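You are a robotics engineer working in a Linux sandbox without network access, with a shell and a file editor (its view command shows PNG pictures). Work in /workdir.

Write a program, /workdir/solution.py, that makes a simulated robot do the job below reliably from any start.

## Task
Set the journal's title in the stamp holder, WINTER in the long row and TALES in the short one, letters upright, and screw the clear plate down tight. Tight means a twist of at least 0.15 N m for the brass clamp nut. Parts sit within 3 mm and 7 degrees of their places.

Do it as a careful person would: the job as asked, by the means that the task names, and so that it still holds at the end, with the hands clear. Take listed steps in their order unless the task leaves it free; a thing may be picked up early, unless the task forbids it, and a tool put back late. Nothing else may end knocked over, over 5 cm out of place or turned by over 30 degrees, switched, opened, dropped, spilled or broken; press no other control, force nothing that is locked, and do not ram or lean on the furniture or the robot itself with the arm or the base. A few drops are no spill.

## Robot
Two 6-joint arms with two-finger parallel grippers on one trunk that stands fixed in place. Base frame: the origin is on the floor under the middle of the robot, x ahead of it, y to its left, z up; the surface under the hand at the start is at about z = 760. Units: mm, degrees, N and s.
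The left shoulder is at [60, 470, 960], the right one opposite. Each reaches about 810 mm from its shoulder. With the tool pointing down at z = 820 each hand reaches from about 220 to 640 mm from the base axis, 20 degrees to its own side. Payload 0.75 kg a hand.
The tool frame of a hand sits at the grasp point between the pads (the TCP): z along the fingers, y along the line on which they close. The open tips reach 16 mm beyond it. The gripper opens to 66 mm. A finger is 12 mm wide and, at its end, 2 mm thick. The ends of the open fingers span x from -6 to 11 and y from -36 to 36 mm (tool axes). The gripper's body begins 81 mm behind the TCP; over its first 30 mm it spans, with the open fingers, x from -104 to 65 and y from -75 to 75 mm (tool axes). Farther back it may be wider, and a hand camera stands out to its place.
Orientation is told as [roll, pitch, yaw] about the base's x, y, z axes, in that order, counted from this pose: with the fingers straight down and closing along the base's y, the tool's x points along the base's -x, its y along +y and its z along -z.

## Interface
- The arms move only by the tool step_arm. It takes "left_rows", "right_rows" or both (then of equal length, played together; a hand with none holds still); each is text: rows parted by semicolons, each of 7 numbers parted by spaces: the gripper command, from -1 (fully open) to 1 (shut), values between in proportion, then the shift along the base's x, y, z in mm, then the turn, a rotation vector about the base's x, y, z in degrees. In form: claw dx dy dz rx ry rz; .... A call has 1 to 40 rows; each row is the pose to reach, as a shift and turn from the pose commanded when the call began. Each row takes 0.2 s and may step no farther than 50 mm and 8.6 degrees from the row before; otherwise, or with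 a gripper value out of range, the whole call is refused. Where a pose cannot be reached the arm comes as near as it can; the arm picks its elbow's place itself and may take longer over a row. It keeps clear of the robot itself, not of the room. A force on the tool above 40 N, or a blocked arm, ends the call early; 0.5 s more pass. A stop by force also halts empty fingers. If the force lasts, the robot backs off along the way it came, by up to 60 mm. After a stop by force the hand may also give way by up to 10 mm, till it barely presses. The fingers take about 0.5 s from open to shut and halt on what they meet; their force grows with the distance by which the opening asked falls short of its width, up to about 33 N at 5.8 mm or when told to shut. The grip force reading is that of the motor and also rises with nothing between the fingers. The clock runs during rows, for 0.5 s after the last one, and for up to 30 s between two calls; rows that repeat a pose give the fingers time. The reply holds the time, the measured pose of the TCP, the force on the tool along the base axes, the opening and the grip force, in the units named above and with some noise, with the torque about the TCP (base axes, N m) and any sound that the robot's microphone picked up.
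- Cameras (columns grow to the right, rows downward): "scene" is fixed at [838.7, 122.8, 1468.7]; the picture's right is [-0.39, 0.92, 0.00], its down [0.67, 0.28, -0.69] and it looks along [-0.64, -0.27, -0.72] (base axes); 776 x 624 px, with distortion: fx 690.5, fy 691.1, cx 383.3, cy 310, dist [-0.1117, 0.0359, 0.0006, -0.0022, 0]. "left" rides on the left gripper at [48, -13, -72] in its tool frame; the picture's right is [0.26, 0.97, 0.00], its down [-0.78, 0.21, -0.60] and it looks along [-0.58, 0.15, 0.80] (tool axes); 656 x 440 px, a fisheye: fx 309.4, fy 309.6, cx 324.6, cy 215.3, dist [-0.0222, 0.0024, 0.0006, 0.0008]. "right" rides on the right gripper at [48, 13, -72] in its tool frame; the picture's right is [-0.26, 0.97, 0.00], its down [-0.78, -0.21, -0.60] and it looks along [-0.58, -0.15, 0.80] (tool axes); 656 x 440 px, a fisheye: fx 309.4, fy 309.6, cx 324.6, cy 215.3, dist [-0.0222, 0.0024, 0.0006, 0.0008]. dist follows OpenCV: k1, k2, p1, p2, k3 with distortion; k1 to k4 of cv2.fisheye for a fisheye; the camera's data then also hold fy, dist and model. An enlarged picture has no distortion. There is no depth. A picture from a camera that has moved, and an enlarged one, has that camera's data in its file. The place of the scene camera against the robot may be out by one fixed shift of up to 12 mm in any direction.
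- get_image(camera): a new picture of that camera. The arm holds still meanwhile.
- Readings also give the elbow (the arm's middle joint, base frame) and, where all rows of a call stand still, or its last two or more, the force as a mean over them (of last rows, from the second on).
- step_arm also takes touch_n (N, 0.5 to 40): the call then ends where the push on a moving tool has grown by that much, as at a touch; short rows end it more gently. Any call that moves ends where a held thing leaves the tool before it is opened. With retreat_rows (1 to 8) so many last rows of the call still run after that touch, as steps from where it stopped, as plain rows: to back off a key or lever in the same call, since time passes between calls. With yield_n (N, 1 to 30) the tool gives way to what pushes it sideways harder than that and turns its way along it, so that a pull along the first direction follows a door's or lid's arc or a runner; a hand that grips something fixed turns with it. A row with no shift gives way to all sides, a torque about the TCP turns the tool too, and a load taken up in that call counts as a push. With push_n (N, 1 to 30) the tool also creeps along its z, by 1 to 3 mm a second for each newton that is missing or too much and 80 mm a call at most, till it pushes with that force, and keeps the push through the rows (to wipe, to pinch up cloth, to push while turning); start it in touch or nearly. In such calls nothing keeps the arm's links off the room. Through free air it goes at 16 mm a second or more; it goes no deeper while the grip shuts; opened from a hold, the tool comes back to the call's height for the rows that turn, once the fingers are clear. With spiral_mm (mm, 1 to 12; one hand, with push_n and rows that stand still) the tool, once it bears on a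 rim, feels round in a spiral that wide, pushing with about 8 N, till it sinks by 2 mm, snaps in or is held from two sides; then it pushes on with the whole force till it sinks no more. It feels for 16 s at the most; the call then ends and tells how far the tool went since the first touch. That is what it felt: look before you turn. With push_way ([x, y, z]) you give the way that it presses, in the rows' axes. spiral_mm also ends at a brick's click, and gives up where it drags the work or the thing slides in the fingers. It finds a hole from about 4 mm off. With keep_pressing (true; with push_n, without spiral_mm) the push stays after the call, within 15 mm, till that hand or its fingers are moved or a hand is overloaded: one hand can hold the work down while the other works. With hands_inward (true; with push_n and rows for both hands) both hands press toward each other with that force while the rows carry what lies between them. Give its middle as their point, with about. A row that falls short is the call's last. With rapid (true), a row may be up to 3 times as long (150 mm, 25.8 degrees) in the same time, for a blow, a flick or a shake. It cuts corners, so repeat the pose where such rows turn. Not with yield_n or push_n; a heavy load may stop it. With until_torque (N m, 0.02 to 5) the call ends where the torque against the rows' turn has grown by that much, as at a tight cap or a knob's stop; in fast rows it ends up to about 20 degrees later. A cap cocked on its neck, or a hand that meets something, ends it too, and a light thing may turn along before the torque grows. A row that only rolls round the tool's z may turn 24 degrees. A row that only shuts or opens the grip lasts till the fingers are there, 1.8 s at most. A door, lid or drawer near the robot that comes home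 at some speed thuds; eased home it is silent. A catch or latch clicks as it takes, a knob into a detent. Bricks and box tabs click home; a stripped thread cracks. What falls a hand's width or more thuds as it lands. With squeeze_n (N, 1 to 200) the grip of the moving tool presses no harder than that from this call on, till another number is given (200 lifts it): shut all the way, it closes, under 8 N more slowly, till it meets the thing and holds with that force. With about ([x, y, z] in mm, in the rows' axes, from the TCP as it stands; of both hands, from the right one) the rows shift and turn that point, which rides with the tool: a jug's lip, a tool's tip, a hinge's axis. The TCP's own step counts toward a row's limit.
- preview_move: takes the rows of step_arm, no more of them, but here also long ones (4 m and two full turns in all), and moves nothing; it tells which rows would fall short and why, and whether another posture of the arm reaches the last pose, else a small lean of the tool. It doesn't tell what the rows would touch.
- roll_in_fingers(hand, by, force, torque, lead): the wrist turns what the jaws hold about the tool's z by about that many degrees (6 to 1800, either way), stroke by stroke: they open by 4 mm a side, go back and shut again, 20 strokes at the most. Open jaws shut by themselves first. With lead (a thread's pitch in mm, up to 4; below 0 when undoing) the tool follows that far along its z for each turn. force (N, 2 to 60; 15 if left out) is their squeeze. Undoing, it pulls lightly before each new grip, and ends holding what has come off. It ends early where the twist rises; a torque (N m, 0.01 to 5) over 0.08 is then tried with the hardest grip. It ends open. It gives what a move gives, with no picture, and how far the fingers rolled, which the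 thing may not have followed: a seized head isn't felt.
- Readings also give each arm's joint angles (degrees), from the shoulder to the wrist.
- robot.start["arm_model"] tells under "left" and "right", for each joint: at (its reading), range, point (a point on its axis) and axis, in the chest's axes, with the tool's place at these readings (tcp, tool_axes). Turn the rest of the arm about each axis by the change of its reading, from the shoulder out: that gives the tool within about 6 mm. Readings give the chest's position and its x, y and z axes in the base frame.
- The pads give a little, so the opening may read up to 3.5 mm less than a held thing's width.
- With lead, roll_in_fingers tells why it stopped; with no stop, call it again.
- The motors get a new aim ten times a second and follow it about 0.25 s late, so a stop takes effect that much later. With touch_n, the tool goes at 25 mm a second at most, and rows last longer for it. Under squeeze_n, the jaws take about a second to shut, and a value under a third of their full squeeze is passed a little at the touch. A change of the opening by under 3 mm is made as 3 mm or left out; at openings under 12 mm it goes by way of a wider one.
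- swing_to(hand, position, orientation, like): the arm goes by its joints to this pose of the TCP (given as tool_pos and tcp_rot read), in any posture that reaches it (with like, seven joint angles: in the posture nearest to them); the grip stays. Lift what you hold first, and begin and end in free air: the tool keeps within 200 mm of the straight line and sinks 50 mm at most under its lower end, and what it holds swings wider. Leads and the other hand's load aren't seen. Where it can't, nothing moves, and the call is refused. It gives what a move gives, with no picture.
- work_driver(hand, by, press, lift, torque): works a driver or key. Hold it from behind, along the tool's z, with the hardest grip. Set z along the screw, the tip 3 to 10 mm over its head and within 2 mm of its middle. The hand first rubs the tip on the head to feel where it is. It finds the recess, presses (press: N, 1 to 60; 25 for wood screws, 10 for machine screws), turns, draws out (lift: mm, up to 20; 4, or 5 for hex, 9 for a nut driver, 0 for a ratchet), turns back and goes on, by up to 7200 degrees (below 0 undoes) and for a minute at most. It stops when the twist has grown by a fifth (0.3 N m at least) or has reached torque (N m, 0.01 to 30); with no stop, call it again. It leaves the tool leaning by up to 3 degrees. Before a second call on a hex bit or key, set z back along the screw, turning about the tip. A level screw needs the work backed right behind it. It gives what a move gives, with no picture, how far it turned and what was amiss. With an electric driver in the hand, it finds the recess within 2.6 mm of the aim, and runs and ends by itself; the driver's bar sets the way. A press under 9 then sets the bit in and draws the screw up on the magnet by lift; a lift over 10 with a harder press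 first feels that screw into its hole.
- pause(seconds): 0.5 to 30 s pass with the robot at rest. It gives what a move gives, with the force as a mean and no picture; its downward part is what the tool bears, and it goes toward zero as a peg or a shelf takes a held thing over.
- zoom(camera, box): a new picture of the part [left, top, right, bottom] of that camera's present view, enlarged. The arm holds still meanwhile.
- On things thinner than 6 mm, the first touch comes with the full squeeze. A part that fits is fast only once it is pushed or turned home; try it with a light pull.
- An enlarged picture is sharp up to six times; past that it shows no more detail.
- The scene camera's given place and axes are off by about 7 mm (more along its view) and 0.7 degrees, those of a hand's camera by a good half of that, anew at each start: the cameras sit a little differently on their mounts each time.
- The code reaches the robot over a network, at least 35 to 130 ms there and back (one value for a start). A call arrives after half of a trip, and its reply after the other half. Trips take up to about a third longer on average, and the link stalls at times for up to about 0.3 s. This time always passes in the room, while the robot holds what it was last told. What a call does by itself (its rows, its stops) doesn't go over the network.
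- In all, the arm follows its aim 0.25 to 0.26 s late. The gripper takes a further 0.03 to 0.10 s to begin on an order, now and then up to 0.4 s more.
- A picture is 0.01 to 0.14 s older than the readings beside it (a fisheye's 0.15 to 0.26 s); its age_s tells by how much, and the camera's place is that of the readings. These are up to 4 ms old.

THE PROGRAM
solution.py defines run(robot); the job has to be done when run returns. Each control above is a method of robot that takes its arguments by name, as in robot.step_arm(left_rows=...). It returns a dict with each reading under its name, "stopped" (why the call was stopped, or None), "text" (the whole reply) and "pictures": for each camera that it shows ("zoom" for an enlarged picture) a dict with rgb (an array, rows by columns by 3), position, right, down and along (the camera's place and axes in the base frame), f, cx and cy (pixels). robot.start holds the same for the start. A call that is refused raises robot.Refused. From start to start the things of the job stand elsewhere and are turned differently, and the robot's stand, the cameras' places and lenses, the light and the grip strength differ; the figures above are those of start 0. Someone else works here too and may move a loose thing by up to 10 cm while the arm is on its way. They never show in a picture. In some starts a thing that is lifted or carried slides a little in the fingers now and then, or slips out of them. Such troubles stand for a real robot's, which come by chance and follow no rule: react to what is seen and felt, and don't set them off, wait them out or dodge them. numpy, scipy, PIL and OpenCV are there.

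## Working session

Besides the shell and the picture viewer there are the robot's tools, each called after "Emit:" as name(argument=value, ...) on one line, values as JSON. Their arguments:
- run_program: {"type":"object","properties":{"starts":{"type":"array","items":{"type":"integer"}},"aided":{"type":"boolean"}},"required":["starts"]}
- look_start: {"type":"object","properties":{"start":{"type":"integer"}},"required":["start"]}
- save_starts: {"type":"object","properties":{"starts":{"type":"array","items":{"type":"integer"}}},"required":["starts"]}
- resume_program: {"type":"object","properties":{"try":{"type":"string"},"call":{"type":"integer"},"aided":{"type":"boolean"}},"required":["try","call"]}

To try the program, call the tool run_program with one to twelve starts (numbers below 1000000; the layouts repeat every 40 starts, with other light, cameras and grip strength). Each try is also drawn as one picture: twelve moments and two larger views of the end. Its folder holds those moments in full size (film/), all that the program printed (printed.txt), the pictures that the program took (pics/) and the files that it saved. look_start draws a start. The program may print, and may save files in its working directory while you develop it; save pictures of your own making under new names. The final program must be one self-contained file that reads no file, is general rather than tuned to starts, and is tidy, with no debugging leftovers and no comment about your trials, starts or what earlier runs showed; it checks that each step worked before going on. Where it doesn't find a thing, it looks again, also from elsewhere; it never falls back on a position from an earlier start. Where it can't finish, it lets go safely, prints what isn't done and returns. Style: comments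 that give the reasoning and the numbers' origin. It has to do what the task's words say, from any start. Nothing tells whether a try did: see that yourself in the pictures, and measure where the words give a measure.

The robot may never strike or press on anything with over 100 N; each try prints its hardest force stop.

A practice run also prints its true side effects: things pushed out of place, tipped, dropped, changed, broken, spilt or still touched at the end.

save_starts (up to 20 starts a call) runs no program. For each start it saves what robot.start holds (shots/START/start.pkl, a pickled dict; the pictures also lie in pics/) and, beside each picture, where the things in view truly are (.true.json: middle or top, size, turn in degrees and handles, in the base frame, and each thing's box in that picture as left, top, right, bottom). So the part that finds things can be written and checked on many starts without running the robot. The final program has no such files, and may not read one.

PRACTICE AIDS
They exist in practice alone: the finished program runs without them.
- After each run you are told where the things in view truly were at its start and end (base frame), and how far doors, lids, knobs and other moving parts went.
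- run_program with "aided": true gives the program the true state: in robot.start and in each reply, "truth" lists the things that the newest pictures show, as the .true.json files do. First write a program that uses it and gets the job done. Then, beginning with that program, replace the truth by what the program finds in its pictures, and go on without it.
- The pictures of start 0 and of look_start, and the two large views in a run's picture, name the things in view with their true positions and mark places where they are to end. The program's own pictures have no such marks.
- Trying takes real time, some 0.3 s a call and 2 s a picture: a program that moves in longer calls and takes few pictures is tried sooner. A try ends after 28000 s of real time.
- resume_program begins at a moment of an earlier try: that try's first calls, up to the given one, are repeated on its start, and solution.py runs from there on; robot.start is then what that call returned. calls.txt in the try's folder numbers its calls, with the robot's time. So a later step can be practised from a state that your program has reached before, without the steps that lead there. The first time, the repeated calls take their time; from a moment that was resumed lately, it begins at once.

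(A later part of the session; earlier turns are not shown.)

View /workdir/runs/002_start1/pics/000_scene.png

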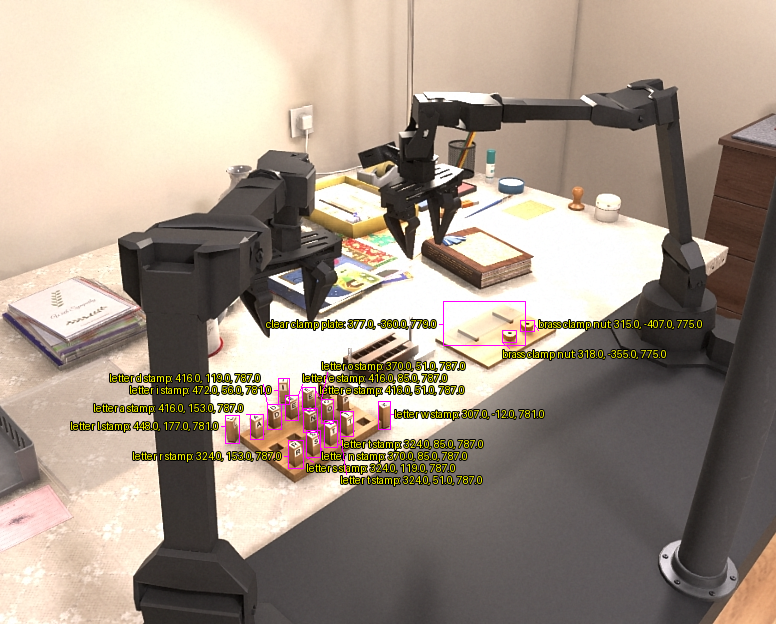

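```bash
cd /workdir; mkdir -p dev; cat > dev/survey.py <<'E'
import json,pickle,glob,numpy as np,cv2
for s in range(40):
    th={}
    for c in ['scene','left','right']:
        for t in json.load(open(f'shots/{s}/pics/000_{c}.true.json'))['things']:
            th[(t['name'],tuple(t['centre']))]=t
    d=pickle.load(open(f'shots/{s}/start.pkl','rb'))
    p=d['pictures']['scene']
    print('==',s,'cam',p['position'],p['rgb'].shape,round(p['f']),'L',d['left_tool_pos'],'R',d['right_tool_pos'],'sh',d['arm_model']['left']['point'][1],d['chest position'], d['pictures']['left']['rgb'].shape,d['pictures']['left']['f'])
    out=[]
    for k,t in sorted(th.items()):
        n=t['name'].replace('letter ','').replace(' stamp','')
        out.append(f"{n}:{t['centre'][0]:.0f},{t['centre'][1]:.0f},{t['centre'][2]:.0f}/{t['yaw']:.0f}"+(f"/T{t['tilt']}" if t['tilt'] else ''))
    print('  ',' '.join(out))
E
python3 dev/survey.py
python3 - <<'E'
import cv2,numpy as np
for k in range(4):
    ims=[]
    for s in range(k*12,min(40,k*12+12)):
        im=cv2.imread(f'/workdir/shots/{s}/pics/000_scene.png'); im=cv2.resize(im,(500,400),interpolation=cv2.INTER_AREA); cv2.putText(im,str(s),(5,30),0,1,(0,0,255),2); ims.append(im)
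    while len(ims)<12: ims.append(ims[0]*0)
    cv2.imwrite(f'/workdir/dev/m{k}.png',np.vstack([np.hstack(ims[i*4:i*4+4]) for i in range(3)]))
E
```

```text
== 0 cam [ 838.7  122.8 1468.7] (624, 776, 3) 690 L [265.1, 116.6, 1088.7] R [333.7, -114.2, 1024.4] sh [60.0, 470.0, 0.0] [0.2, 0.1, 959.9] (440, 656, 3) 309.4
   brass clamp nut:325,-346,775/-117 brass clamp nut:338,-418,775/-139 clear clamp plate:406,-358,779/-86 a:446,147,781/-137 e:416,51,787/-90 e:487,72,781/144 i:370,153,787/-90 l:448,89,767/92/T90 n:370,119,787/-85 p:370,17,787/-90 r:324,153,787/-90 s:324,119,787/-90 t:324,51,787/-90 t:324,85,787/-90 w:324,17,787/-90 stamp holder:440,-140,793/-90
== 1 cam [-364.5  668.8 1500.7] (624, 776, 3) 760 L [319.7, 150.6, 1018.5] R [331.1, -120.8, 1036.9] sh [60.0, 470.0, 0.0] [-0.1, 0.0, 960.1] (440, 656, 3) 309.4
   brass clamp nut:315,-407,775/-159 brass clamp nut:318,-355,775/68 clear clamp plate:377,-360,779/-93 a:416,153,787/-90 d:416,119,787/-90 e:416,51,787/-90 e:416,85,787/-90 i:472,56,781/-136 l:448,177,781/-57 n:370,85,787/-90 o:370,51,787/-90 r:324,153,787/-90 s:324,119,787/-90 t:324,51,787/-90 t:324,85,787/-90 w:307,-12,781/-10
== 2 cam [ 714.1 -417.  1559.8] (624, 776, 3) 592 L [313.3, 162.4, 1052.5] R [267.4, -107.9, 1086.3] sh [60.0, 470.0, 0.0] [0.2, -0.1, 960.0] (440, 656, 3) 309.4
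   brass clamp nut:317,-442,775/80 brass clamp nut:460,-359,767/-91 clear clamp plate:387,-355,779/-88 a:412,162,787/-85 d:415,128,787/-85 e:417,94,787/-85 e:420,60,787/-85 i:366,159,787/-85 l:475,52,781/-162 n:372,91,787/-85 o:374,57,787/-85 r:320,155,787/-85 s:323,121,787/-85 t:326,87,787/-85 t:328,53,787/-85 w:318,-12,781/8
== 3 cam [ 689.1  361.6 1394.6] (624, 776, 3) 656 L [349.6, 41.8, 974.2] R [371.8, -339.3, 1039.7] sh [60.0, 470.0, 0.0] [-0.1, -0.1, 960.0] (440, 656, 3) 309.4
   brass clamp nut:315,-439,775/-93 brass clamp nut:475,-519,767/1 clear clamp plate:380,-477,779/-93 a:416,53,787/-90 d:416,19,787/-90 e:416,-15,787/-90 e:467,56,767/-72/T90 i:370,53,787/-90 l:457,-39,781/142 n:498,-48,781/28 o:370,-49,787/-90 r:324,53,787/-90 s:324,19,787/-90 t:324,-49,787/-90 t:446,3,781/20 w:264,-38,767/-144/T90
== 4 cam [ 747.2  247.  1469.6] (624, 776, 3) 713 L [348.4, 48.6, 973.7] R [350.4, -315.9, 1043.4] sh [60.0, 470.0, 0.0] [-0.1, 0.0, 959.9] (440, 656, 3) 309.4
   brass clamp nut:306,-471,775/-111 brass clamp nut:476,-443,767/152 clear clamp plate:388,-475,779/-90 a:416,53,787/-90 d:416,19,787/-90 e:416,-49,787/-90 e:500,-23,781/79 i:446,48,781/-18 l:370,19,787/-90 n:370,-15,787/-90 o:370,-49,787/-90 r:324,53,787/-90 s:324,19,787/-90 t:324,-49,787/-90 t:324,-15,787/-90 w:324,-83,787/-90
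== 5 cam [ 939.9 -349.8 1390.9] (624, 776, 3) 687 L [327.6, 130.0, 996.7] R [312.4, -164.7, 1080.0] sh [60.0, 470.0, 0.0] [-0.1, 0.1, 960.1] (440, 656, 3) 309.4
   brass clamp nut:310,-383,775/103 brass clamp nut:474,-422,767/76 clear clamp plate:388,-375,779/-90 a:416,153,787/-90 d:416,119,787/-90 e:416,51,787/-90 e:416,85,787/-90 i:370,153,787/-90 l:370,119,787/-90 n:478,65,781/-84 o:370,51,787/-90 r:324,153,787/-90 s:324,119,787/-90 t:324,51,787/-90 t:324,85,787/-90 w:324,17,787/-90
== 6 cam [ 464.8  539.2 1367.1] (624, 776, 3) 712 L [270.7, 101.3, 1081.5] R [324.9, -136.8, 1015.7] sh [60.0, 470.0, 0.0] [-0.2, -0.0, 960.1] (440, 656, 3) 309.4
   brass clamp nut:319,-410,775/-95 brass clamp nut:325,-340,775/-95 clear clamp plate:388,-381,779/-95 a:416,153,787/-90 e:416,51,787/-90 e:416,85,787/-90 i:460,72,781/-97 l:370,119,787/-90 n:370,85,787/-90 p:370,17,787/-90 r:324,153,787/-90 s:324,119,787/-90 t:324,85,787/-90 t:493,54,781/75 w:294,175,781/-98 stamp holder:440,-140,793/-90
== 7 cam [ 849.3  103.2 1478.2] (624, 776, 3) 713 L [336.3, 106.9, 1006.8] R [263.0, -117.0, 1082.8] sh [60.0, 470.0, 0.0] [0.1, 0.1, 960.2] (440, 656, 3) 309.4
   brass clamp nut:317,-349,775/-140 brass clamp nut:447,-400,767/-168 clear clamp plate:374,-363,779/-96 a:416,153,787/-90 d:416,119,787/-90 e:416,51,787/-90 e:465,119,767/180/T90 i:370,153,787/-90 l:370,119,787/-90 n:370,85,787/-90 o:370,51,787/-90 r:324,153,787/-90 s:471,54,781/67 t:324,51,787/-90 t:448,178,781/12 w:324,17,787/-90
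== 8 cam [ 236.9 -913.6 1419.5] (624, 776, 3) 618 L [348.0, 53.9, 999.8] R [344.8, -235.2, 1079.4] sh [60.0, 470.0, 0.0] [-0.0, -0.0, 960.1] (440, 656, 3) 309.4
   brass clamp nut:316,-508,775/-93 brass clamp nut:319,-438,775/-93 clear clamp plate:383,-476,779/-93 a:407,64,787/-89 d:408,30,787/-89 e:447,-24,781/67 e:481,-19,781/157 i:361,63,787/-89 l:362,29,787/-89 n:362,-5,787/-89 o:362,-39,787/-89 r:315,63,787/-89 s:316,29,787/-89 t:316,-39,787/-89 t:316,-5,787/-89 w:317,-73,787/-89
== 9 cam [ 885.3 -447.6 1502.9] (624, 776, 3) 667 L [346.6, 61.9, 974.8] R [334.7, -250.0, 1078.5] sh [60.0, 470.0, 0.0] [0.1, 0.0, 960.0] (440, 656, 3) 309.4
   brass clamp nut:450,-539,767/36 brass clamp nut:458,-437,767/156 clear clamp plate:354,-464,779/-99 a:495,-19,781/-141 d:416,19,787/-90 e:416,-49,787/-90 e:416,-15,787/-90 i:370,53,787/-90 l:449,-34,781/-98 n:370,-15,787/-90 o:370,-49,787/-90 r:324,53,787/-90 s:324,19,787/-90 t:324,-49,787/-90 t:324,-15,787/-90 w:324,-83,787/-90
== 10 cam [ 384.5 -827.5 1372. ] (624, 776, 3) 636 L [337.0, 103.7, 1031.7] R [263.7, -116.8, 1066.6] sh [60.0, 470.0, 0.0] [-0.1, 0.0, 959.9] (440, 656, 3) 309.4
   brass clamp nut:309,-428,775/22 brass clamp nut:457,-386,767/-23 clear clamp plate:380,-351,779/-90 a:406,156,787/-91 d:406,122,787/-91 e:405,88,787/-91 e:493,61,781/-24 i:360,156,787/-91 l:360,122,787/-91 n:450,116,781/8 o:359,54,787/-91 r:453,61,767/-4/T90 s:314,123,787/-91 t:313,55,787/-91 t:481,160,781/-88 w:312,21,787/-91
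== 11 cam [ 584.2  353.9 1514.2] (624, 776, 3) 680 L [273.8, 93.0, 1077.1] R [268.3, -106.4, 1062.9] sh [60.0, 470.0, 0.0] [-0.2, -0.0, 959.9] (440, 656, 3) 309.4
   brass clamp nut:466,-342,767/75 brass clamp nut:474,-422,767/-31 clear clamp plate:363,-375,779/-69 a:416,153,787/-90 e:449,102,781/-132 e:476,57,781/51 i:370,153,787/-90 l:370,119,787/-90 n:370,85,787/-90 o:370,51,787/-90 p:370,17,787/-90 r:324,153,787/-90 s:324,119,787/-90 t:324,51,787/-90 t:324,85,787/-90 w:324,17,787/-90
== 12 cam [ 697.5 -664.9 1422.2] (624, 776, 3) 585 L [315.6, 159.4, 1083.9] R [311.5, -166.6, 1099.5] sh [60.0, 470.0, 0.0] [-0.1, 0.1, 960.1] (440, 656, 3) 309.4
   brass clamp nut:322,-410,775/-90 brass clamp nut:444,-427,767/61 clear clamp plate:388,-375,779/-90 a:416,153,787/-90 d:416,119,787/-90 e:416,51,787/-90 e:491,55,781/-78 i:370,153,787/-90 l:370,119,787/-90 n:370,85,787/-90 o:370,51,787/-90 r:324,153,787/-90 s:324,119,787/-90 t:324,51,787/-90 t:445,82,781/-9 w:353,-11,781/7
== 13 cam [ 934.8   32.5 1423.9] (624, 776, 3) 734 L [342.8, 82.6, 996.9] R [352.2, -224.6, 1067.6] sh [60.0, 470.0, 0.0] [-0.0, 0.2, 959.9] (440, 656, 3) 309.4
   brass clamp nut:325,-439,775/-72 brass clamp nut:475,-444,767/-29 clear clamp plate:388,-475,779/-90 a:449,-13,781/-48 d:416,19,787/-90 e:416,-49,787/-90 e:416,-15,787/-90 i:370,53,787/-90 l:370,19,787/-90 n:499,55,781/-143 o:370,-49,787/-90 r:324,53,787/-90 s:324,19,787/-90 t:324,-49,787/-90 t:324,-15,787/-90 w:317,-124,767/-123/T90
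== 14 cam [ 725.9  342.8 1401. ] (624, 776, 3) 675 L [348.7, 45.5, 974.2] R [355.4, -271.6, 1040.4] sh [60.0, 470.0, 0.0] [0.0, 0.1, 960.0] (440, 656, 3) 309.4
   brass clamp nut:321,-531,775/61 brass clamp nut:326,-440,775/-89 clear clamp plate:393,-474,779/-89 a:491,-29,781/173 d:413,25,787/-90 e:414,-43,787/-90 e:414,-9,787/-90 i:367,24,787/-95 l:451,-21,781/-134 n:368,-9,787/-90 o:368,-43,787/-90 r:321,59,787/-90 s:321,25,787/-90 t:322,-43,787/-90 t:322,-9,787/-90 w:322,-77,787/-90
== 15 cam [ 712.3  418.  1326.4] (624, 776, 3) 666 L [271.2, 99.4, 1057.0] R [323.2, -141.7, 1055.2] sh [60.0, 470.0, 0.0] [-0.3, 0.1, 960.1] (440, 656, 3) 309.4
   brass clamp nut:323,-342,775/-94 brass clamp nut:467,-411,767/13 clear clamp plate:387,-381,779/-94 a:411,153,787/-92 e:409,85,787/-92 e:485,71,781/25 i:365,154,787/-92 l:364,120,787/-92 n:363,86,787/-92 o:362,52,787/-92 p:361,18,787/-92 r:319,155,787/-92 s:318,121,787/-92 t:316,53,787/-92 t:317,87,787/-92 w:315,19,787/-92
== 16 cam [ 865.  -142.2 1537.3] (624, 776, 3) 707 L [283.2, 53.5, 1045.4] R [351.0, -226.6, 1084.6] sh [60.0, 470.0, 0.0] [0.1, -0.1, 959.8] (440, 656, 3) 309.4
   brass clamp nut:323,-439,775/-88 brass clamp nut:334,-545,775/128 clear clamp plate:390,-472,779/-88 a:416,53,787/-90 d:416,19,787/-90 e:416,-49,787/-90 e:416,-15,787/-90 i:370,53,787/-90 l:370,19,787/-90 n:445,30,781/103 o:370,-49,787/-90 r:460,-22,781/-90 s:324,19,787/-90 t:324,-49,787/-90 t:324,-15,787/-90 w:324,-83,787/-90
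== 17 cam [ 270.  -954.  1352.7] (624, 776, 3) 634 L [347.1, 61.9, 1022.3] R [420.2, -378.3, 1090.0] sh [60.0, 470.0, 0.0] [0.0, -0.1, 959.9] (440, 656, 3) 309.4
   brass clamp nut:306,-446,775/-87 brass clamp nut:444,-473,767/91 clear clamp plate:374,-478,779/-87 a:404,55,787/-89 d:404,21,787/-89 e:447,15,781/125 e:450,-21,781/-122 i:358,55,787/-89 l:447,55,781/90 n:359,-13,787/-89 o:360,-47,787/-89 r:312,54,787/-89 s:312,20,787/-89 t:313,-14,787/-89 t:314,-48,787/-89 w:314,-82,787/-89
== 18 cam [ 732.2 -455.  1615. ] (624, 776, 3) 594 L [351.3, 17.7, 973.8] R [406.1, -387.1, 1057.0] sh [60.0, 470.0, 0.0] [0.0, 0.1, 959.9] (440, 656, 3) 309.4
   brass clamp nut:314,-441,775/117 brass clamp nut:318,-501,775/-94 clear clamp plate:386,-470,779/-94 a:476,-15,781/-108 d:416,19,787/-90 e:416,-49,787/-90 e:416,-15,787/-90 i:449,67,781/-31 l:444,-43,781/-177 n:370,53,787/93 o:370,-49,787/-90 r:324,53,787/-90 s:324,19,787/-90 t:324,-49,787/-90 t:324,-15,787/-90 w:324,-83,787/-90
== 19 cam [ 969.  -188.8 1430. ] (624, 776, 3) 686 L [283.9, 51.7, 1058.4] R [343.8, -299.5, 1094.2] sh [60.0, 470.0, 0.0] [-0.2, 0.1, 960.0] (440, 656, 3) 309.4
   brass clamp nut:316,-444,775/-88 brass clamp nut:470,-468,767/-34 clear clamp plate:383,-477,779/-88 a:416,53,787/-90 d:416,19,787/-90 e:416,-49,787/-90 e:416,-15,787/-90 i:487,-49,781/166 l:449,55,781/105 n:370,-15,787/-90 o:370,-49,787/-90 r:324,53,787/-90 s:324,19,787/-90 t:324,-15,787/-90 t:472,-18,781/-86 w:324,-83,787/-90
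== 20 cam [ 711.7  214.9 1545.5] (624, 776, 3) 670 L [340.2, 91.8, 975.0] R [376.8, -281.1, 1077.5] sh [60.0, 470.0, 0.0] [0.1, -0.1, 960.0] (440, 656, 3) 309.4
   brass clamp nut:359,-472,775/-84 brass clamp nut:520,-463,767/89 clear clamp plate:420,-430,779/-84 a:466,103,787/-90 d:466,69,787/-90 e:466,1,787/-90 e:466,35,787/-90 i:420,103,787/-90 l:420,69,787/-90 n:420,35,787/-90 o:420,1,787/-90 r:499,38,781/7 s:374,104,787/3 t:374,1,787/-90 t:374,35,787/-90 w:374,-33,787/-90
== 21 cam [ 848.2  175.4 1412.8] (624, 776, 3) 656 L [347.3, 62.0, 1030.9] R [466.8, -342.0, 1006.3] sh [60.0, 470.0, 0.0] [0.0, -0.1, 959.9] (440, 656, 3) 309.4
   brass clamp nut:316,-555,775/35 brass clamp nut:446,-441,767/-68 clear clamp plate:374,-482,779/-84 a:416,53,787/-90 d:416,19,787/-90 e:416,-15,787/-90 e:482,-45,781/0 i:370,53,787/-90 l:370,19,787/-90 n:370,-15,787/-90 r:324,53,787/-90 s:324,19,787/-90 t:446,-12,781/15 t:471,46,767/81/T90 w:274,-11,767/-28/T90 stamp holder:440,-240,793/-90
== 22 cam [ 562.8  390.4 1486.7] (624, 776, 3) 714 L [270.5, 102.2, 1070.4] R [371.2, -190.3, 999.8] sh [60.0, 470.0, 0.0] [0.1, 0.0, 960.0] (440, 656, 3) 309.4
   brass clamp nut:358,-393,775/-96 brass clamp nut:517,-458,767/141 clear clamp plate:420,-435,779/-96 a:466,103,787/-90 e:466,35,787/-90 e:498,15,781/-144 i:420,103,787/-90 l:420,69,787/-90 n:542,21,781/-41 p:420,-33,787/-90 r:374,103,787/-90 s:374,69,787/-90 t:374,1,787/-90 t:374,35,787/-90 w:374,-33,787/-90 stamp holder:490,-190,793/-90
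== 23 cam [ 895.9 -274.7 1530.7] (624, 776, 3) 736 L [351.6, 11.7, 973.6] R [333.0, -251.4, 1031.5] sh [60.0, 470.0, 0.0] [0.0, -0.0, 959.9] (440, 656, 3) 309.4
   brass clamp nut:319,-493,775/26 brass clamp nut:322,-440,775/-90 clear clamp plate:388,-475,779/-90 a:449,-2,781/81 d:416,19,787/-90 e:416,-49,787/-90 e:461,-44,781/14 i:494,-20,781/66 l:370,19,787/-90 n:370,-15,787/-90 o:370,-49,787/-90 r:324,53,787/-90 s:324,19,787/-90 t:324,-49,787/-90 t:324,-15,787/-90 w:253,-35,781/-144
== 24 cam [ 758.6 -645.9 1885.5] (624, 776, 3) 760 L [369.5, 193.4, 1021.3] R [315.1, -159.6, 1050.6] sh [60.0, 470.0, 0.0] [-0.0, -0.0, 960.0] (440, 656, 3) 309.4
   brass clamp nut:308,-333,775/141 brass clamp nut:316,-432,775/-5 clear clamp plate:388,-375,779/-90 a:445,149,781/99 d:416,119,787/-90 e:416,51,787/-90 e:473,80,781/155 i:370,153,787/-90 l:370,119,787/-90 n:370,85,787/-90 o:370,51,787/-90 r:324,153,787/-90 s:324,119,787/-90 t:324,51,787/-90 t:324,85,787/-90 w:306,-40,767/78/T90
== 25 cam [ 856.6 -280.8 1545.6] (624, 776, 3) 760 L [346.1, 63.7, 974.4] R [327.3, -259.8, 1068.7] sh [60.0, 470.0, 0.0] [-0.0, -0.0, 959.9] (440, 656, 3) 309.4
   brass clamp nut:309,-456,775/24 brass clamp nut:468,-382,767/-90 clear clamp plate:388,-425,779/-90 a:416,103,787/-90 d:416,69,787/-90 e:416,35,787/-90 e:500,30,781/83 i:466,29,767/125/T90 l:370,69,787/-90 n:370,35,787/-90 o:370,1,787/-90 r:324,103,787/-90 s:324,69,787/-90 t:324,1,787/-90 t:324,35,787/-90 w:324,-33,787/-90
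== 26 cam [ 807.1 -551.3 1446.4] (624, 776, 3) 648 L [330.8, 123.2, 1008.6] R [312.9, -162.4, 1052.0] sh [60.0, 470.0, 0.0] [0.1, 0.0, 960.0] (440, 656, 3) 309.4
   brass clamp nut:313,-402,775/174 brass clamp nut:324,-346,775/-92 clear clamp plate:389,-383,779/-92 a:416,153,787/-90 d:416,119,787/-90 e:416,51,787/-90 e:467,83,781/116 i:449,135,781/140 l:370,119,787/-90 n:370,85,787/-90 o:370,51,787/-90 r:499,72,781/-20 s:324,119,787/-90 t:324,51,787/-90 t:324,85,787/-90 w:299,208,767/27/T90
== 27 cam [ 928.6 -182.5 1492.1] (624, 776, 3) 696 L [286.7, 36.0, 1045.8] R [345.2, -234.7, 1058.4] sh [60.0, 470.0, 0.0] [-0.0, -0.1, 960.0] (440, 656, 3) 309.4
   brass clamp nut:332,-443,775/-88 brass clamp nut:335,-513,775/-88 clear clamp plate:400,-475,779/-88 a:404,56,787/-97 d:399,22,787/-97 e:391,-45,787/-97 e:395,-12,787/-97 i:447,24,767/60/T90 l:449,-11,781/116 n:350,-6,787/-97 o:345,-40,787/-97 r:312,67,787/-97 s:308,34,787/-97 t:300,-34,787/-97 t:501,-42,781/136 w:295,-67,787/-97
== 28 cam [ 663.2  442.6 1428.5] (624, 776, 3) 690 L [328.9, 128.0, 1019.9] R [308.3, -172.6, 1057.7] sh [60.0, 470.0, 0.0] [0.1, 0.1, 959.9] (440, 656, 3) 309.4
   brass clamp nut:404,-451,775/137 brass clamp nut:547,-408,767/116 clear clamp plate:472,-368,779/-90 a:516,153,787/-90 e:547,152,781/3 e:594,59,781/-58 i:470,153,787/-90 l:470,119,787/-90 n:556,65,781/66 o:470,51,787/-90 r:424,153,787/-90 s:424,119,787/-90 stand:470,85,768/-90 t:424,51,787/-90 t:424,85,787/-90 w:424,17,787/-90
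== 29 cam [ 566.8  468.3 1342.5] (624, 776, 3) 723 L [286.7, 29.7, 1037.3] R [443.5, -318.6, 999.2] sh [60.0, 470.0, 0.0] [0.2, 0.0, 960.0] (440, 656, 3) 309.4
   brass clamp nut:331,-447,775/136 brass clamp nut:337,-497,775/-89 clear clamp plate:402,-461,779/-89 a:401,60,787/-90 e:400,-42,787/-90 e:478,-21,781/-59 i:355,60,787/-90 l:447,-35,781/142 n:354,-8,787/-90 o:354,-42,787/-90 r:309,61,787/-90 s:308,27,787/-90 t:308,-41,787/-90 t:308,-7,787/-90 w:308,-75,787/-90 stamp holder:440,-240,793/-90
== 30 cam [ 935.9 -288.8 1407.2] (624, 776, 3) 679 L [262.6, 122.0, 1076.8] R [323.4, -141.5, 1009.6] sh [60.0, 470.0, 0.0] [-0.2, -0.0, 959.9] (440, 656, 3) 309.4
   brass clamp nut:309,-371,775/-87 brass clamp nut:446,-418,767/157 clear clamp plate:379,-380,779/-94 a:401,161,787/-78 e:422,61,787/-78 e:448,158,781/-94 i:356,152,787/-78 l:363,118,787/-78 n:464,104,767/-39/T90 p:384,18,787/-78 r:457,53,781/7 s:311,142,787/19 t:325,75,787/-78 t:332,42,787/-78 w:299,-3,781/-84 stamp holder:440,-140,793/-90
== 31 cam [ 767.1 -753.1 1387.7] (624, 776, 3) 638 L [349.9, 40.4, 1021.1] R [398.0, -321.0, 1088.3] sh [60.0, 470.0, 0.0] [0.2, 0.1, 960.0] (440, 656, 3) 309.4
   brass clamp nut:315,-520,775/137 brass clamp nut:330,-438,775/-93 clear clamp plate:394,-476,779/-93 a:464,1,781/-177 d:409,28,787/-88 e:410,-6,787/-88 e:411,-40,787/-88 i:362,60,787/-88 l:363,26,787/-88 n:364,-8,787/-88 o:365,-42,787/-88 r:499,-18,781/55 s:317,25,787/-88 t:318,-9,787/-88 t:319,-43,787/-88 w:321,-77,787/-88
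== 32 cam [ 974.7  -23.7 1381.2] (624, 776, 3) 664 L [349.8, 35.2, 973.9] R [371.3, -302.0, 1056.2] sh [60.0, 470.0, 0.0] [0.1, 0.0, 959.9] (440, 656, 3) 309.4
   brass clamp nut:315,-509,775/-93 brass clamp nut:318,-439,775/-93 clear clamp plate:382,-477,779/-93 a:409,59,787/-90 d:410,25,787/-90 e:410,-9,787/-90 e:485,-38,781/10 i:364,59,787/-90 l:318,-9,787/86 n:364,-9,787/-90 o:364,-43,787/-90 r:318,59,787/-90 s:318,25,787/-90 t:318,-43,787/-90 t:447,73,781/129 w:318,-77,787/-90
== 33 cam [ 715.4  207.5 1562.7] (624, 776, 3) 709 L [313.0, 165.0, 1052.0] R [336.2, -106.1, 1036.9] sh [60.0, 470.0, 0.0] [0.1, 0.1, 960.0] (440, 656, 3) 309.4
   brass clamp nut:309,-307,775/-31 brass clamp nut:474,-328,767/-157 clear clamp plate:393,-320,779/-88 a:416,203,787/-90 d:416,169,787/-90 e:461,105,781/92 e:469,132,781/-101 i:370,203,787/-90 l:446,211,781/71 n:370,135,787/-90 o:370,101,787/-90 r:324,203,787/-90 s:324,169,787/-90 t:324,101,787/-90 t:500,114,781/-40 w:349,-19,781/-24
== 34 cam [-110.6  449.4 1350.7] (624, 776, 3) 751 L [273.9, 92.1, 1079.9] R [310.3, -169.0, 1070.2] sh [60.0, 470.0, 0.0] [-0.0, -0.1, 960.1] (440, 656, 3) 309.4
   brass clamp nut:337,-338,775/63 brass clamp nut:467,-359,767/-122 clear clamp plate:392,-380,779/-91 a:393,161,787/-89 e:395,59,787/-89 e:395,93,787/-89 i:449,101,781/-14 l:348,126,787/-89 n:349,92,787/-89 o:349,58,787/-89 p:350,24,787/-89 r:301,159,787/-89 s:491,60,781/-129 t:303,57,787/-89 t:303,91,787/-89 w:304,23,787/-89
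== 35 cam [ -60.9  266.2 1566.1] (624, 776, 3) 641 L [340.8, 88.1, 974.8] R [333.7, -252.0, 1059.3] sh [60.0, 470.0, 0.0] [0.1, 0.0, 960.0] (440, 656, 3) 309.4
   brass clamp nut:318,-442,775/78 brass clamp nut:465,-484,767/-100 clear clamp plate:388,-425,779/-90 a:393,105,787/-91 d:392,71,787/-91 e:392,3,787/-91 e:392,37,787/-91 i:347,105,787/-91 l:450,49,767/-80/T90 n:498,8,781/-92 o:346,3,787/-91 r:301,106,787/-91 s:300,72,787/-91 t:300,4,787/-91 t:300,38,787/-91 w:308,-61,781/-92
== 36 cam [ 859.8 -196.7 1510.8] (624, 776, 3) 711 L [347.7, 232.2, 1056.9] R [342.5, -81.9, 1039.6] sh [60.0, 470.0, 0.0] [0.2, 0.1, 960.0] (440, 656, 3) 309.4
   brass clamp nut:322,-290,775/-90 brass clamp nut:457,-285,767/-2 clear clamp plate:388,-325,779/-90 a:446,151,781/-98 d:416,169,787/-90 e:416,135,787/-90 e:470,203,781/-67 i:370,203,787/-90 l:370,169,787/-90 n:488,101,781/82 r:324,203,787/-90 s:324,169,787/-90 t:324,101,787/-90 t:324,135,787/-90 w:324,67,787/-90 stamp holder:440,-90,793/-90
== 37 cam [ 957.1   62.4 1330.1] (624, 776, 3) 676 L [267.3, 110.5, 1068.5] R [328.4, -128.4, 997.8] sh [60.0, 470.0, 0.0] [0.2, -0.1, 960.0] (440, 656, 3) 309.4
   brass clamp nut:322,-340,775/-90 brass clamp nut:464,-341,767/-126 clear clamp plate:388,-375,779/-90 a:416,153,787/-90 e:416,51,787/-90 e:482,74,781/-75 i:370,153,787/-90 l:370,119,787/-90 n:370,85,787/-90 p:370,17,787/-90 r:324,153,787/-90 s:324,119,787/-90 t:324,51,787/-90 t:324,85,787/-90 w:295,97,781/97 stamp holder:440,-140,793/-90
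== 38 cam [ 471.2 -846.6 1425.9] (624, 776, 3) 597 L [345.2, 69.8, 999.9] R [359.5, -212.2, 1036.8] sh [60.0, 470.0, 0.0] [0.1, -0.1, 960.0] (440, 656, 3) 309.4
   brass clamp nut:358,-427,775/-110 brass clamp nut:516,-398,767/-52 clear clamp plate:438,-425,779/-90 a:456,111,787/-88 d:457,77,787/-88 e:458,43,787/-88 e:540,32,781/-142 i:495,51,781/74 l:502,127,767/122/T90 n:412,41,787/-88 o:414,7,787/-88 r:364,107,787/-88 s:365,73,787/-88 t:368,5,787/-88 t:502,19,781/-46 w:369,-29,787/-88
== 39 cam [ 727.3 -380.5 1583.8] (624, 776, 3) 570 L [324.9, 138.8, 1040.0] R [323.0, -142.0, 1031.2] sh [60.0, 470.0, 0.0] [-0.0, -0.1, 960.2] (440, 656, 3) 309.4
   brass clamp nut:319,-383,775/-117 brass clamp nut:460,-420,767/-110 clear clamp plate:388,-375,779/-90 a:400,155,787/-89 d:401,121,787/-89 e:402,53,787/-89 e:402,87,787/-89 i:354,154,787/-89 l:445,132,781/164 n:356,86,787/-89 o:356,52,787/-89 r:308,153,787/-89 s:309,119,787/-89 t:446,56,781/-137 t:478,55,781/-6 w:311,17,787/-89
```

View /workdir/dev/m0.png

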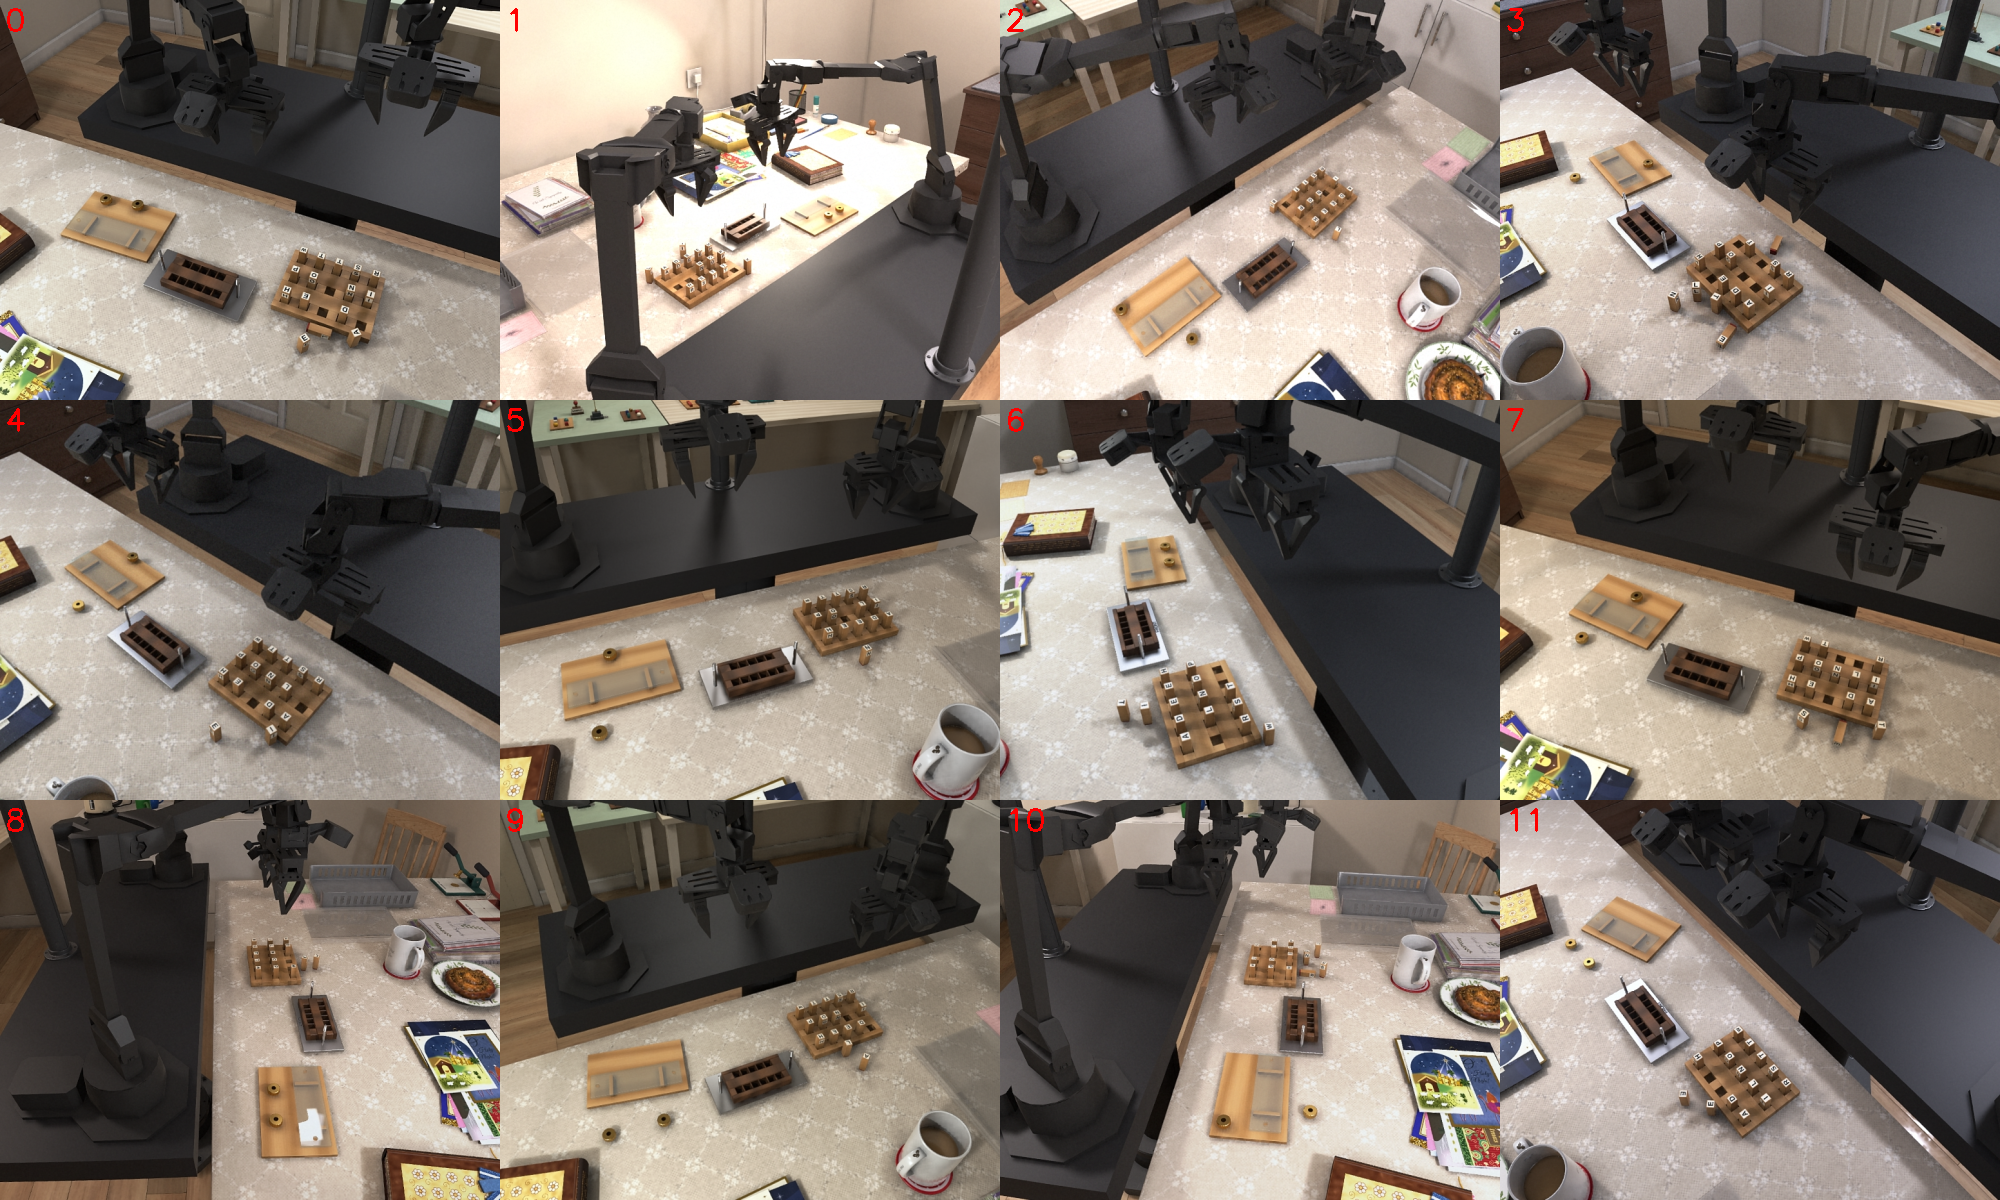

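```bash
cd /workdir; cat > solution.py <<'E'
import numpy as np, time
def run(robot):
    print([a for a in dir(robot) if not a.startswith('_')])
    print(robot.start.keys())
    r=robot.zoom(camera='scene',box=[410,370,620,560]); print(r['text']); print({k:(v if k!='rgb' else v.shape) for k,v in r['pictures']['zoom'].items()})
    r=robot.zoom(camera='scene',box=[215,370,410,520])
    r=robot.zoom(camera='scene',box=[85,280,285,420])
    r=robot.step_arm(right_rows='-1 20 0 -30 0 0 0;-1 40 0 -60 0 0 0;-1 60 -10 -90 0 0 0;-1 80 -20 -120 0 0 0;-1 80 -20 -120 0 0 0')
    print(r['text'], r.keys(), r['pictures'].keys())
    r=robot.get_image(camera='right'); print(r['text'], r.keys())
    r=robot.zoom(camera='right',box=[200,60,460,260]); print({k:(v if k!='rgb' else v.shape) for k,v in r['pictures']['zoom'].items()})
    print(r.get('truth'))
    r=robot.step_arm(left_rows='-1 20 0 -40 0 0 0;-1 40 0 -80 0 0 0;-1 60 -10 -120 0 0 0;-1 90 -20 -150 0 0 0;-1 120 -20 -170 0 0 0;-1 120 -20 -170 0 0 0')
    print(r['text'], r.keys(), r['pictures'].keys())
    r=robot.get_image(camera='left')
    r=robot.zoom(camera='left',box=[150,0,500,260])
    print(r.get('truth'))
E
```

```text
(no output)
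```

Emit:
run_program(starts=[0], aided=true)

```text
start 0: the program ran to its end; ended at 4 s after 9 calls; force stops 0; side effects: none; picture: runs/004_start0/film.png
truly, at the start (base frame, mm): letter a stamp middle [446.0, 147.0, 781.0], turned -137.0 degrees; letter e stamp middle [487.0, 72.0, 781.0], turned 144.0 degrees; letter e stamp middle [416.0, 51.0, 787.0], turned -90.0 degrees; letter i stamp middle [370.0, 153.0, 787.0], turned -90.0 degrees; letter l stamp middle [448.0, 89.0, 767.0], turned 92.0 degrees; letter n stamp middle [370.0, 119.0, 787.0], turned -85.0 degrees; letter r stamp middle [324.0, 153.0, 787.0], turned -90.0 degrees; letter s stamp middle [324.0, 119.0, 787.0], turned -90.0 degrees; letter t stamp middle [324.0, 85.0, 787.0], turned -90.0 degrees; letter t stamp middle [324.0, 51.0, 787.0], turned -90.0 degrees; letter w stamp middle [324.0, 17.0, 787.0], turned -90.0 degrees; clear clamp plate middle [406.0, -358.0, 779.0], turned -86.0 degrees; brass clamp nut middle [325.0, -346.0, 775.0], turned -117.0 degrees; brass clamp nut middle [338.0, -418.0, 775.0], turned -139.0 degrees; letter p stamp middle [370.0, 17.0, 787.0], turned -90.0 degrees; stamp holder middle [440.0, -140.0, 793.0], turned -90.0 degrees
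truly, at the end (base frame, mm): letter a stamp middle [446.0, 147.0, 781.0], turned -137.0 degrees; letter e stamp middle [487.0, 72.0, 781.0], turned 144.0 degrees; letter e stamp middle [416.0, 51.0, 787.0], turned -90.0 degrees; letter i stamp middle [370.0, 153.0, 787.0], turned -90.0 degrees; letter l stamp middle [448.0, 89.0, 767.0], turned 92.0 degrees; letter n stamp middle [370.0, 119.0, 787.0], turned -85.0 degrees; letter r stamp middle [324.0, 153.0, 787.0], turned -90.0 degrees; letter s stamp middle [324.0, 119.0, 787.0], turned -90.0 degrees; letter t stamp middle [324.0, 85.0, 787.0], turned -90.0 degrees; letter t stamp middle [324.0, 51.0, 787.0], turned -90.0 degrees; letter w stamp middle [324.0, 17.0, 787.0], turned -90.0 degrees; clear clamp plate middle [406.0, -358.0, 779.0], turned -86.0 degrees; brass clamp nut middle [325.0, -346.0, 775.0], turned -117.0 degrees; brass clamp nut middle [338.0, -418.0, 775.0], turned -139.0 degrees; letter d stamp middle [416.0, 119.0, 787.0], turned -90.0 degrees; letter o stamp middle [370.0, 51.0, 787.0], turned -90.0 degrees
ipper_width', 'right_finger_force', 'right_joint angles', 'right_elbow', "left joints allow a turn about the tool's z of", 'chest position', 'chest axes', 'truth', 'pictures']) dict_keys([])
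[{'name': 'letter a stamp', 'centre': [446.0, 147.0, 781.0], 'size': [14.0, 14.0, 42.0], 'yaw': -137.0, 'tilt': 0, 'foot_top_z': [760.0, 802.0]}, {'name': 'letter e stamp', 'centre': [487.0, 72.0, 781.0], 'size': [14.0, 14.0, 42.0], 'yaw': 144.0, 'tilt': 0, 'foot_top_z': [760.0, 802.0]}, {'name': 'letter e stamp', 'centre': [416.0, 51.0, 787.0], 'size': [14.0, 14.0, 42.0], 'yaw': -90.0, 'tilt': 0, 'foot_top_z': [766.0, 808.0]}, {'name': 'letter i stamp', 'centre': [370.0, 153.0, 787.0], 'size': [14.0, 14.0, 42.0], 'yaw': -90.0, 'tilt': 0, 'foot_top_z': [766.0, 808.0]}, {'name': 'letter l stamp', 'centre': [448.0, 89.0, 767.0], 'size': [14.0, 14.0, 42.0], 'yaw': 92.0, 'tilt': 90, 'foot_top_z': [760.0, 774.0]}, {'name': 'letter n stamp', 'centre': [370.0, 119.0, 787.0], 'size': [14.0, 14.0, 42.0], 'yaw': -85.0, 'tilt': 0, 'foot_top_z': [766.0, 808.0]}, {'name': 'letter r stamp', 'centre': [324.0, 153.0, 787.0], 'size': [14.0, 14.0, 42.0], 'yaw': -90.0, 'tilt': 0, 'foot_top_z': [766.0, 808.0]}, {'name': 'letter s stamp', 'centre': [324.0, 119.0, 787.0], 'size': [14.0, 14.0, 42.0], 'yaw': -90.0, 'tilt': 0, 'foot_top_z': [766.0, 808.0]}, {'name': 'letter t stamp', 'centre': [324.0, 85.0, 787.0], 'size': [14.0, 14.0, 42.0], 'yaw': -90.0, 'tilt': 0, 'foot_top_z': [766.0, 808.0]}, {'name': 'letter t stamp', 'centre': [324.0, 51.0, 787.0], 'size': [14.0, 14.0, 42.0], 'yaw': -90.0, 'tilt': 0, 'foot_top_z': [766.0, 808.0]}, {'name': 'letter w stamp', 'centre': [324.0, 17.0, 787.0], 'size': [14.0, 14.0, 42.0], 'yaw': -90.0, 'tilt': 0, 'foot_top_z': [766.0, 808.0]}, {'name': 'clear clamp plate', 'centre': [406.0, -358.0, 779.0], 'size': [180.0, 54.0, 6.0], 'yaw': -86.0, 'tilt': 0, 'foot_top_z': [776.0, 782.0]}, {'name': 'brass clamp nut', 'centre': [325.0, -346.0, 775.0], 'size': [24.0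, 23.0, 14.0], 'yaw': -117.0, 'tilt': 0, 'foot_top_z': [768.0, 782.0]}, {'name': 'brass clamp nut', 'centre': [338.0, -418.0, 775.0], 'size': [24.0, 23.0, 14.0], 'yaw': -139.0, 'tilt': 0, 'foot_top_z': [768.0, 782.0]}, {'name': 'letter d stamp', 'centre': [416.0, 119.0, 787.0], 'size': [14.0, 14.0, 42.0], 'yaw': -90.0, 'tilt': 0, 'foot_top_z': [766.0, 808.0]}, {'name': 'letter o stamp', 'centre': [370.0, 51.0, 787.0], 'size': [14.0, 14.0, 42.0], 'yaw': -90.0, 'tilt': 0, 'foot_top_z': [766.0, 808.0]}]
```

```bash
cd /workdir/runs/004_start0; ls -R .; cat calls.txt; cut -c1-600 printed.txt | head -120
```

```text
.:
calls.txt
film
film.png
pics
printed.txt
solution.py

./film:
00_0s.png
01_0s.png
02_0s.png
03_0s.png
04_0s.png
05_0s.png
06_4s.png
07_4s.png
08_4s.png
09_4s.png
10_4s.png
11_4s.png

./pics:
000_left.json
000_left.png
000_right.json
000_right.png
000_scene.json
000_scene.png
001_zoom.json
001_zoom.png
002_zoom.json
002_zoom.png
003_zoom.json
003_zoom.png
005_right.json
005_right.png
006_zoom.json
006_zoom.png
008_left.json
008_left.png
009_zoom.json
009_zoom.png
1 0.1 s zoom
2 0.2 s zoom
3 0.4 s zoom
4 2.0 s step_arm
5 2.2 s get_image
6 2.3 s zoom
7 4.2 s step_arm
8 4.3 s get_image
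9 4.4 s zoom
['Refused', 'start']
dict_keys(['stopped', 'text', 'time', 'left_tool_pos', 'left_tcp_rot', 'left_ft_force', 'left_torque', 'left_gripper_width', 'left_finger_force', 'left_joint angles', 'left_elbow', 'right_tool_pos', 'right_tcp_rot', 'right_ft_force', 'right_torque', 'right_gripper_width', 'right_finger_force', 'right_joint angles', 'right_elbow', 'chest position', 'chest axes', 'truth', 'pictures', 'arm_model'])
3.19 times; it has an f, cx and cy of its own
{'position': array([ 838.7,  122.8, 1468.7]), 'right': array([-0.392 ,  0.9199,  0.    ]), 'down': array([ 0.6654,  0.2836, -0.6905]), 'along': array([-0.6353, -0.2707, -0.7233]), 'f': 2204.7, 'cx': -44.4, 'cy': -191.6, 'age_s': 0.106, 'rgb': (628, 776, 3)}
time: 2.0
left_tool_pos: [265.1, 116.6, 1088.8]
left_tcp_rot: [0.8, 0.4, -0.2]
left_ft_force: [-1.8, 2.0, -1.9]
left_torque: [-0.09, -0.15, 0.0]
left_gripper_width: 65.9
left_finger_force: 0.1
left_joint angles: [59.9, 10.9, 0.0, 70.4, 0.0, 99.6, 59.6]
left_elbow: [118.2, 369.9, 1242.9]
right_tool_pos: [413.8, -135.0, 911.0]
right_tcp_rot: [-0.3, 0.2, 0.0]
right_ft_force: [1.5, 1.4, 3.2]
right_torque: [-0.16, 0.19, -0.02]
right_gripper_width: 65.9
right_finger_force: 0.0
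right_joint angles: [43.5, 29.5, 0.0, 76.2, -0.1, 74.7, 43.5]
right_elbow: [205.1, -333.1, 1191.9]
right joints allow a turn about the tool's z of: [130.0, -210.0]
chest position: [0.2, 0.1, 959.9]
chest axes: [[1.0, 0.0, 0.0], [0.0, 1.0, 0.0], [0.0, 0.0, 1.0]] dict_keys(['stopped', 'text', 'time', 'left_tool_pos', 'left_tcp_rot', 'left_ft_force', 'left_torque', 'left_gripper_width', 'left_finger_force', 'left_joint angles', 'left_elbow', 'right_tool_pos', 'right_tcp_rot', 'right_ft_force', 'right_torque', 'right_gripper_width', 'right_finger_force', 'right_joint angles', 'right_elbow', "right joints allow a turn about the tool's z of", 'chest position', 'chest axes', 'truth', 'pictures']) dict_keys([])
taken dict_keys(['stopped', 'text', 'taken', 'truth', 'pictures'])
{'position': array([ 365.3, -122.4,  982.9]), 'right': array([ 0.2555,  0.9668, -0.0058]), 'down': array([ 0.7771, -0.2017,  0.5963]), 'along': array([ 0.5753, -0.1569, -0.8027]), 'f': 657.6, 'cx': 312.1, 'cy': 473.5, 'age_s': 0.232, 'rgb': (656, 656, 3)}
[{'name': 'letter a stamp', 'centre': [446.0, 147.0, 781.0], 'size': [14.0, 14.0, 42.0], 'yaw': -137.0, 'tilt': 0, 'foot_top_z': [760.0, 802.0]}, {'name': 'letter e stamp', 'centre': [487.0, 72.0, 781.0], 'size': [14.0, 14.0, 42.0], 'yaw': 144.0, 'tilt': 0, 'foot_top_z': [760.0, 802.0]}, {'name': 'letter e stamp', 'centre': [416.0, 51.0, 787.0], 'size': [14.0, 14.0, 42.0], 'yaw': -90.0, 'tilt': 0, 'foot_top_z': [766.0, 808.0]}, {'name': 'letter i stamp', 'centre': [370.0, 153.0, 787.0], 'size': [14.0, 14.0, 42.0], 'yaw': -90.0, 'tilt': 0, 'foot_top_z': [766.0, 808.0]}, {'name': 'letter l stamp
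time: 4.2
left_tool_pos: [381.2, 100.9, 918.9]
left_tcp_rot: [1.0, 0.9, 0.0]
left_ft_force: [-6.0, 7.0, -0.6]
left_torque: [0.17, 0.07, 0.01]
left_gripper_width: 65.9
left_finger_force: 0.1
left_joint angles: [49.0, 30.2, 0.0, 73.5, 0.0, 77.6, 48.9]
left_elbow: [193.0, 316.8, 1188.9]
right_tool_pos: [413.5, -135.3, 910.3]
right_tcp_rot: [-0.4, 0.2, 0.0]
right_ft_force: [0.6, 1.1, 3.2]
right_torque: [-0.19, 0.17, 0.0]
right_gripper_width: 65.9
right_finger_force: 0.1
right_joint angles: [43.5, 29.5, 0.0, 76.3, -0.1, 74.6, 43.5]
right_elbow: [205.1, -333.1, 1191.9]
left joints allow a turn about the tool's z of: [220.0, -120.0]
chest position: [0.2, 0.1, 959.9]
chest axes: [[1.0, 0.0, 0.0], [0.0, 1.0, 0.0], [0.0, 0.0, 1.0]] dict_keys(['stopped', 'text', 'time', 'left_tool_pos', 'left_tcp_rot', 'left_ft_force', 'left_torque', 'left_gripper_width', 'left_finger_force', 'left_joint angles', 'left_elbow', 'right_tool_pos', 'right_tcp_rot', 'right_ft_force', 'right_torque', 'right_gripper_width', 'right_finger_force', 'right_joint angles', 'right_elbow', "left joints allow a turn about the tool's z of", 'chest position', 'chest axes', 'truth', 'pictures']) dict_keys([])
[{'name': 'letter a stamp', 'centre': [446.0, 147.0, 781.0], 'size': [14.0, 14.0, 42.0], 'yaw': -137.0, 'tilt': 0, 'foot_top_z': [760.0, 802.0]}, {'name': 'letter e stamp', 'centre': [487.0, 72.0, 781.0], 'size': [14.0, 14.0, 42.0], 'yaw': 144.0, 'tilt': 0, 'foot_top_z': [760.0, 802.0]}, {'name': 'letter e stamp', 'centre': [416.0, 51.0, 787.0], 'size': [14.0, 14.0, 42.0], 'yaw': -90.0, 'tilt': 0, 'foot_top_z': [766.0, 808.0]}, {'name': 'letter i stamp', 'centre': [370.0, 153.0, 787.0], 'size': [14.0, 14.0, 42.0], 'yaw': -90.0, 'tilt': 0, 'foot_top_z': [766.0, 808.0]}, {'name': 'letter l stamp
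```

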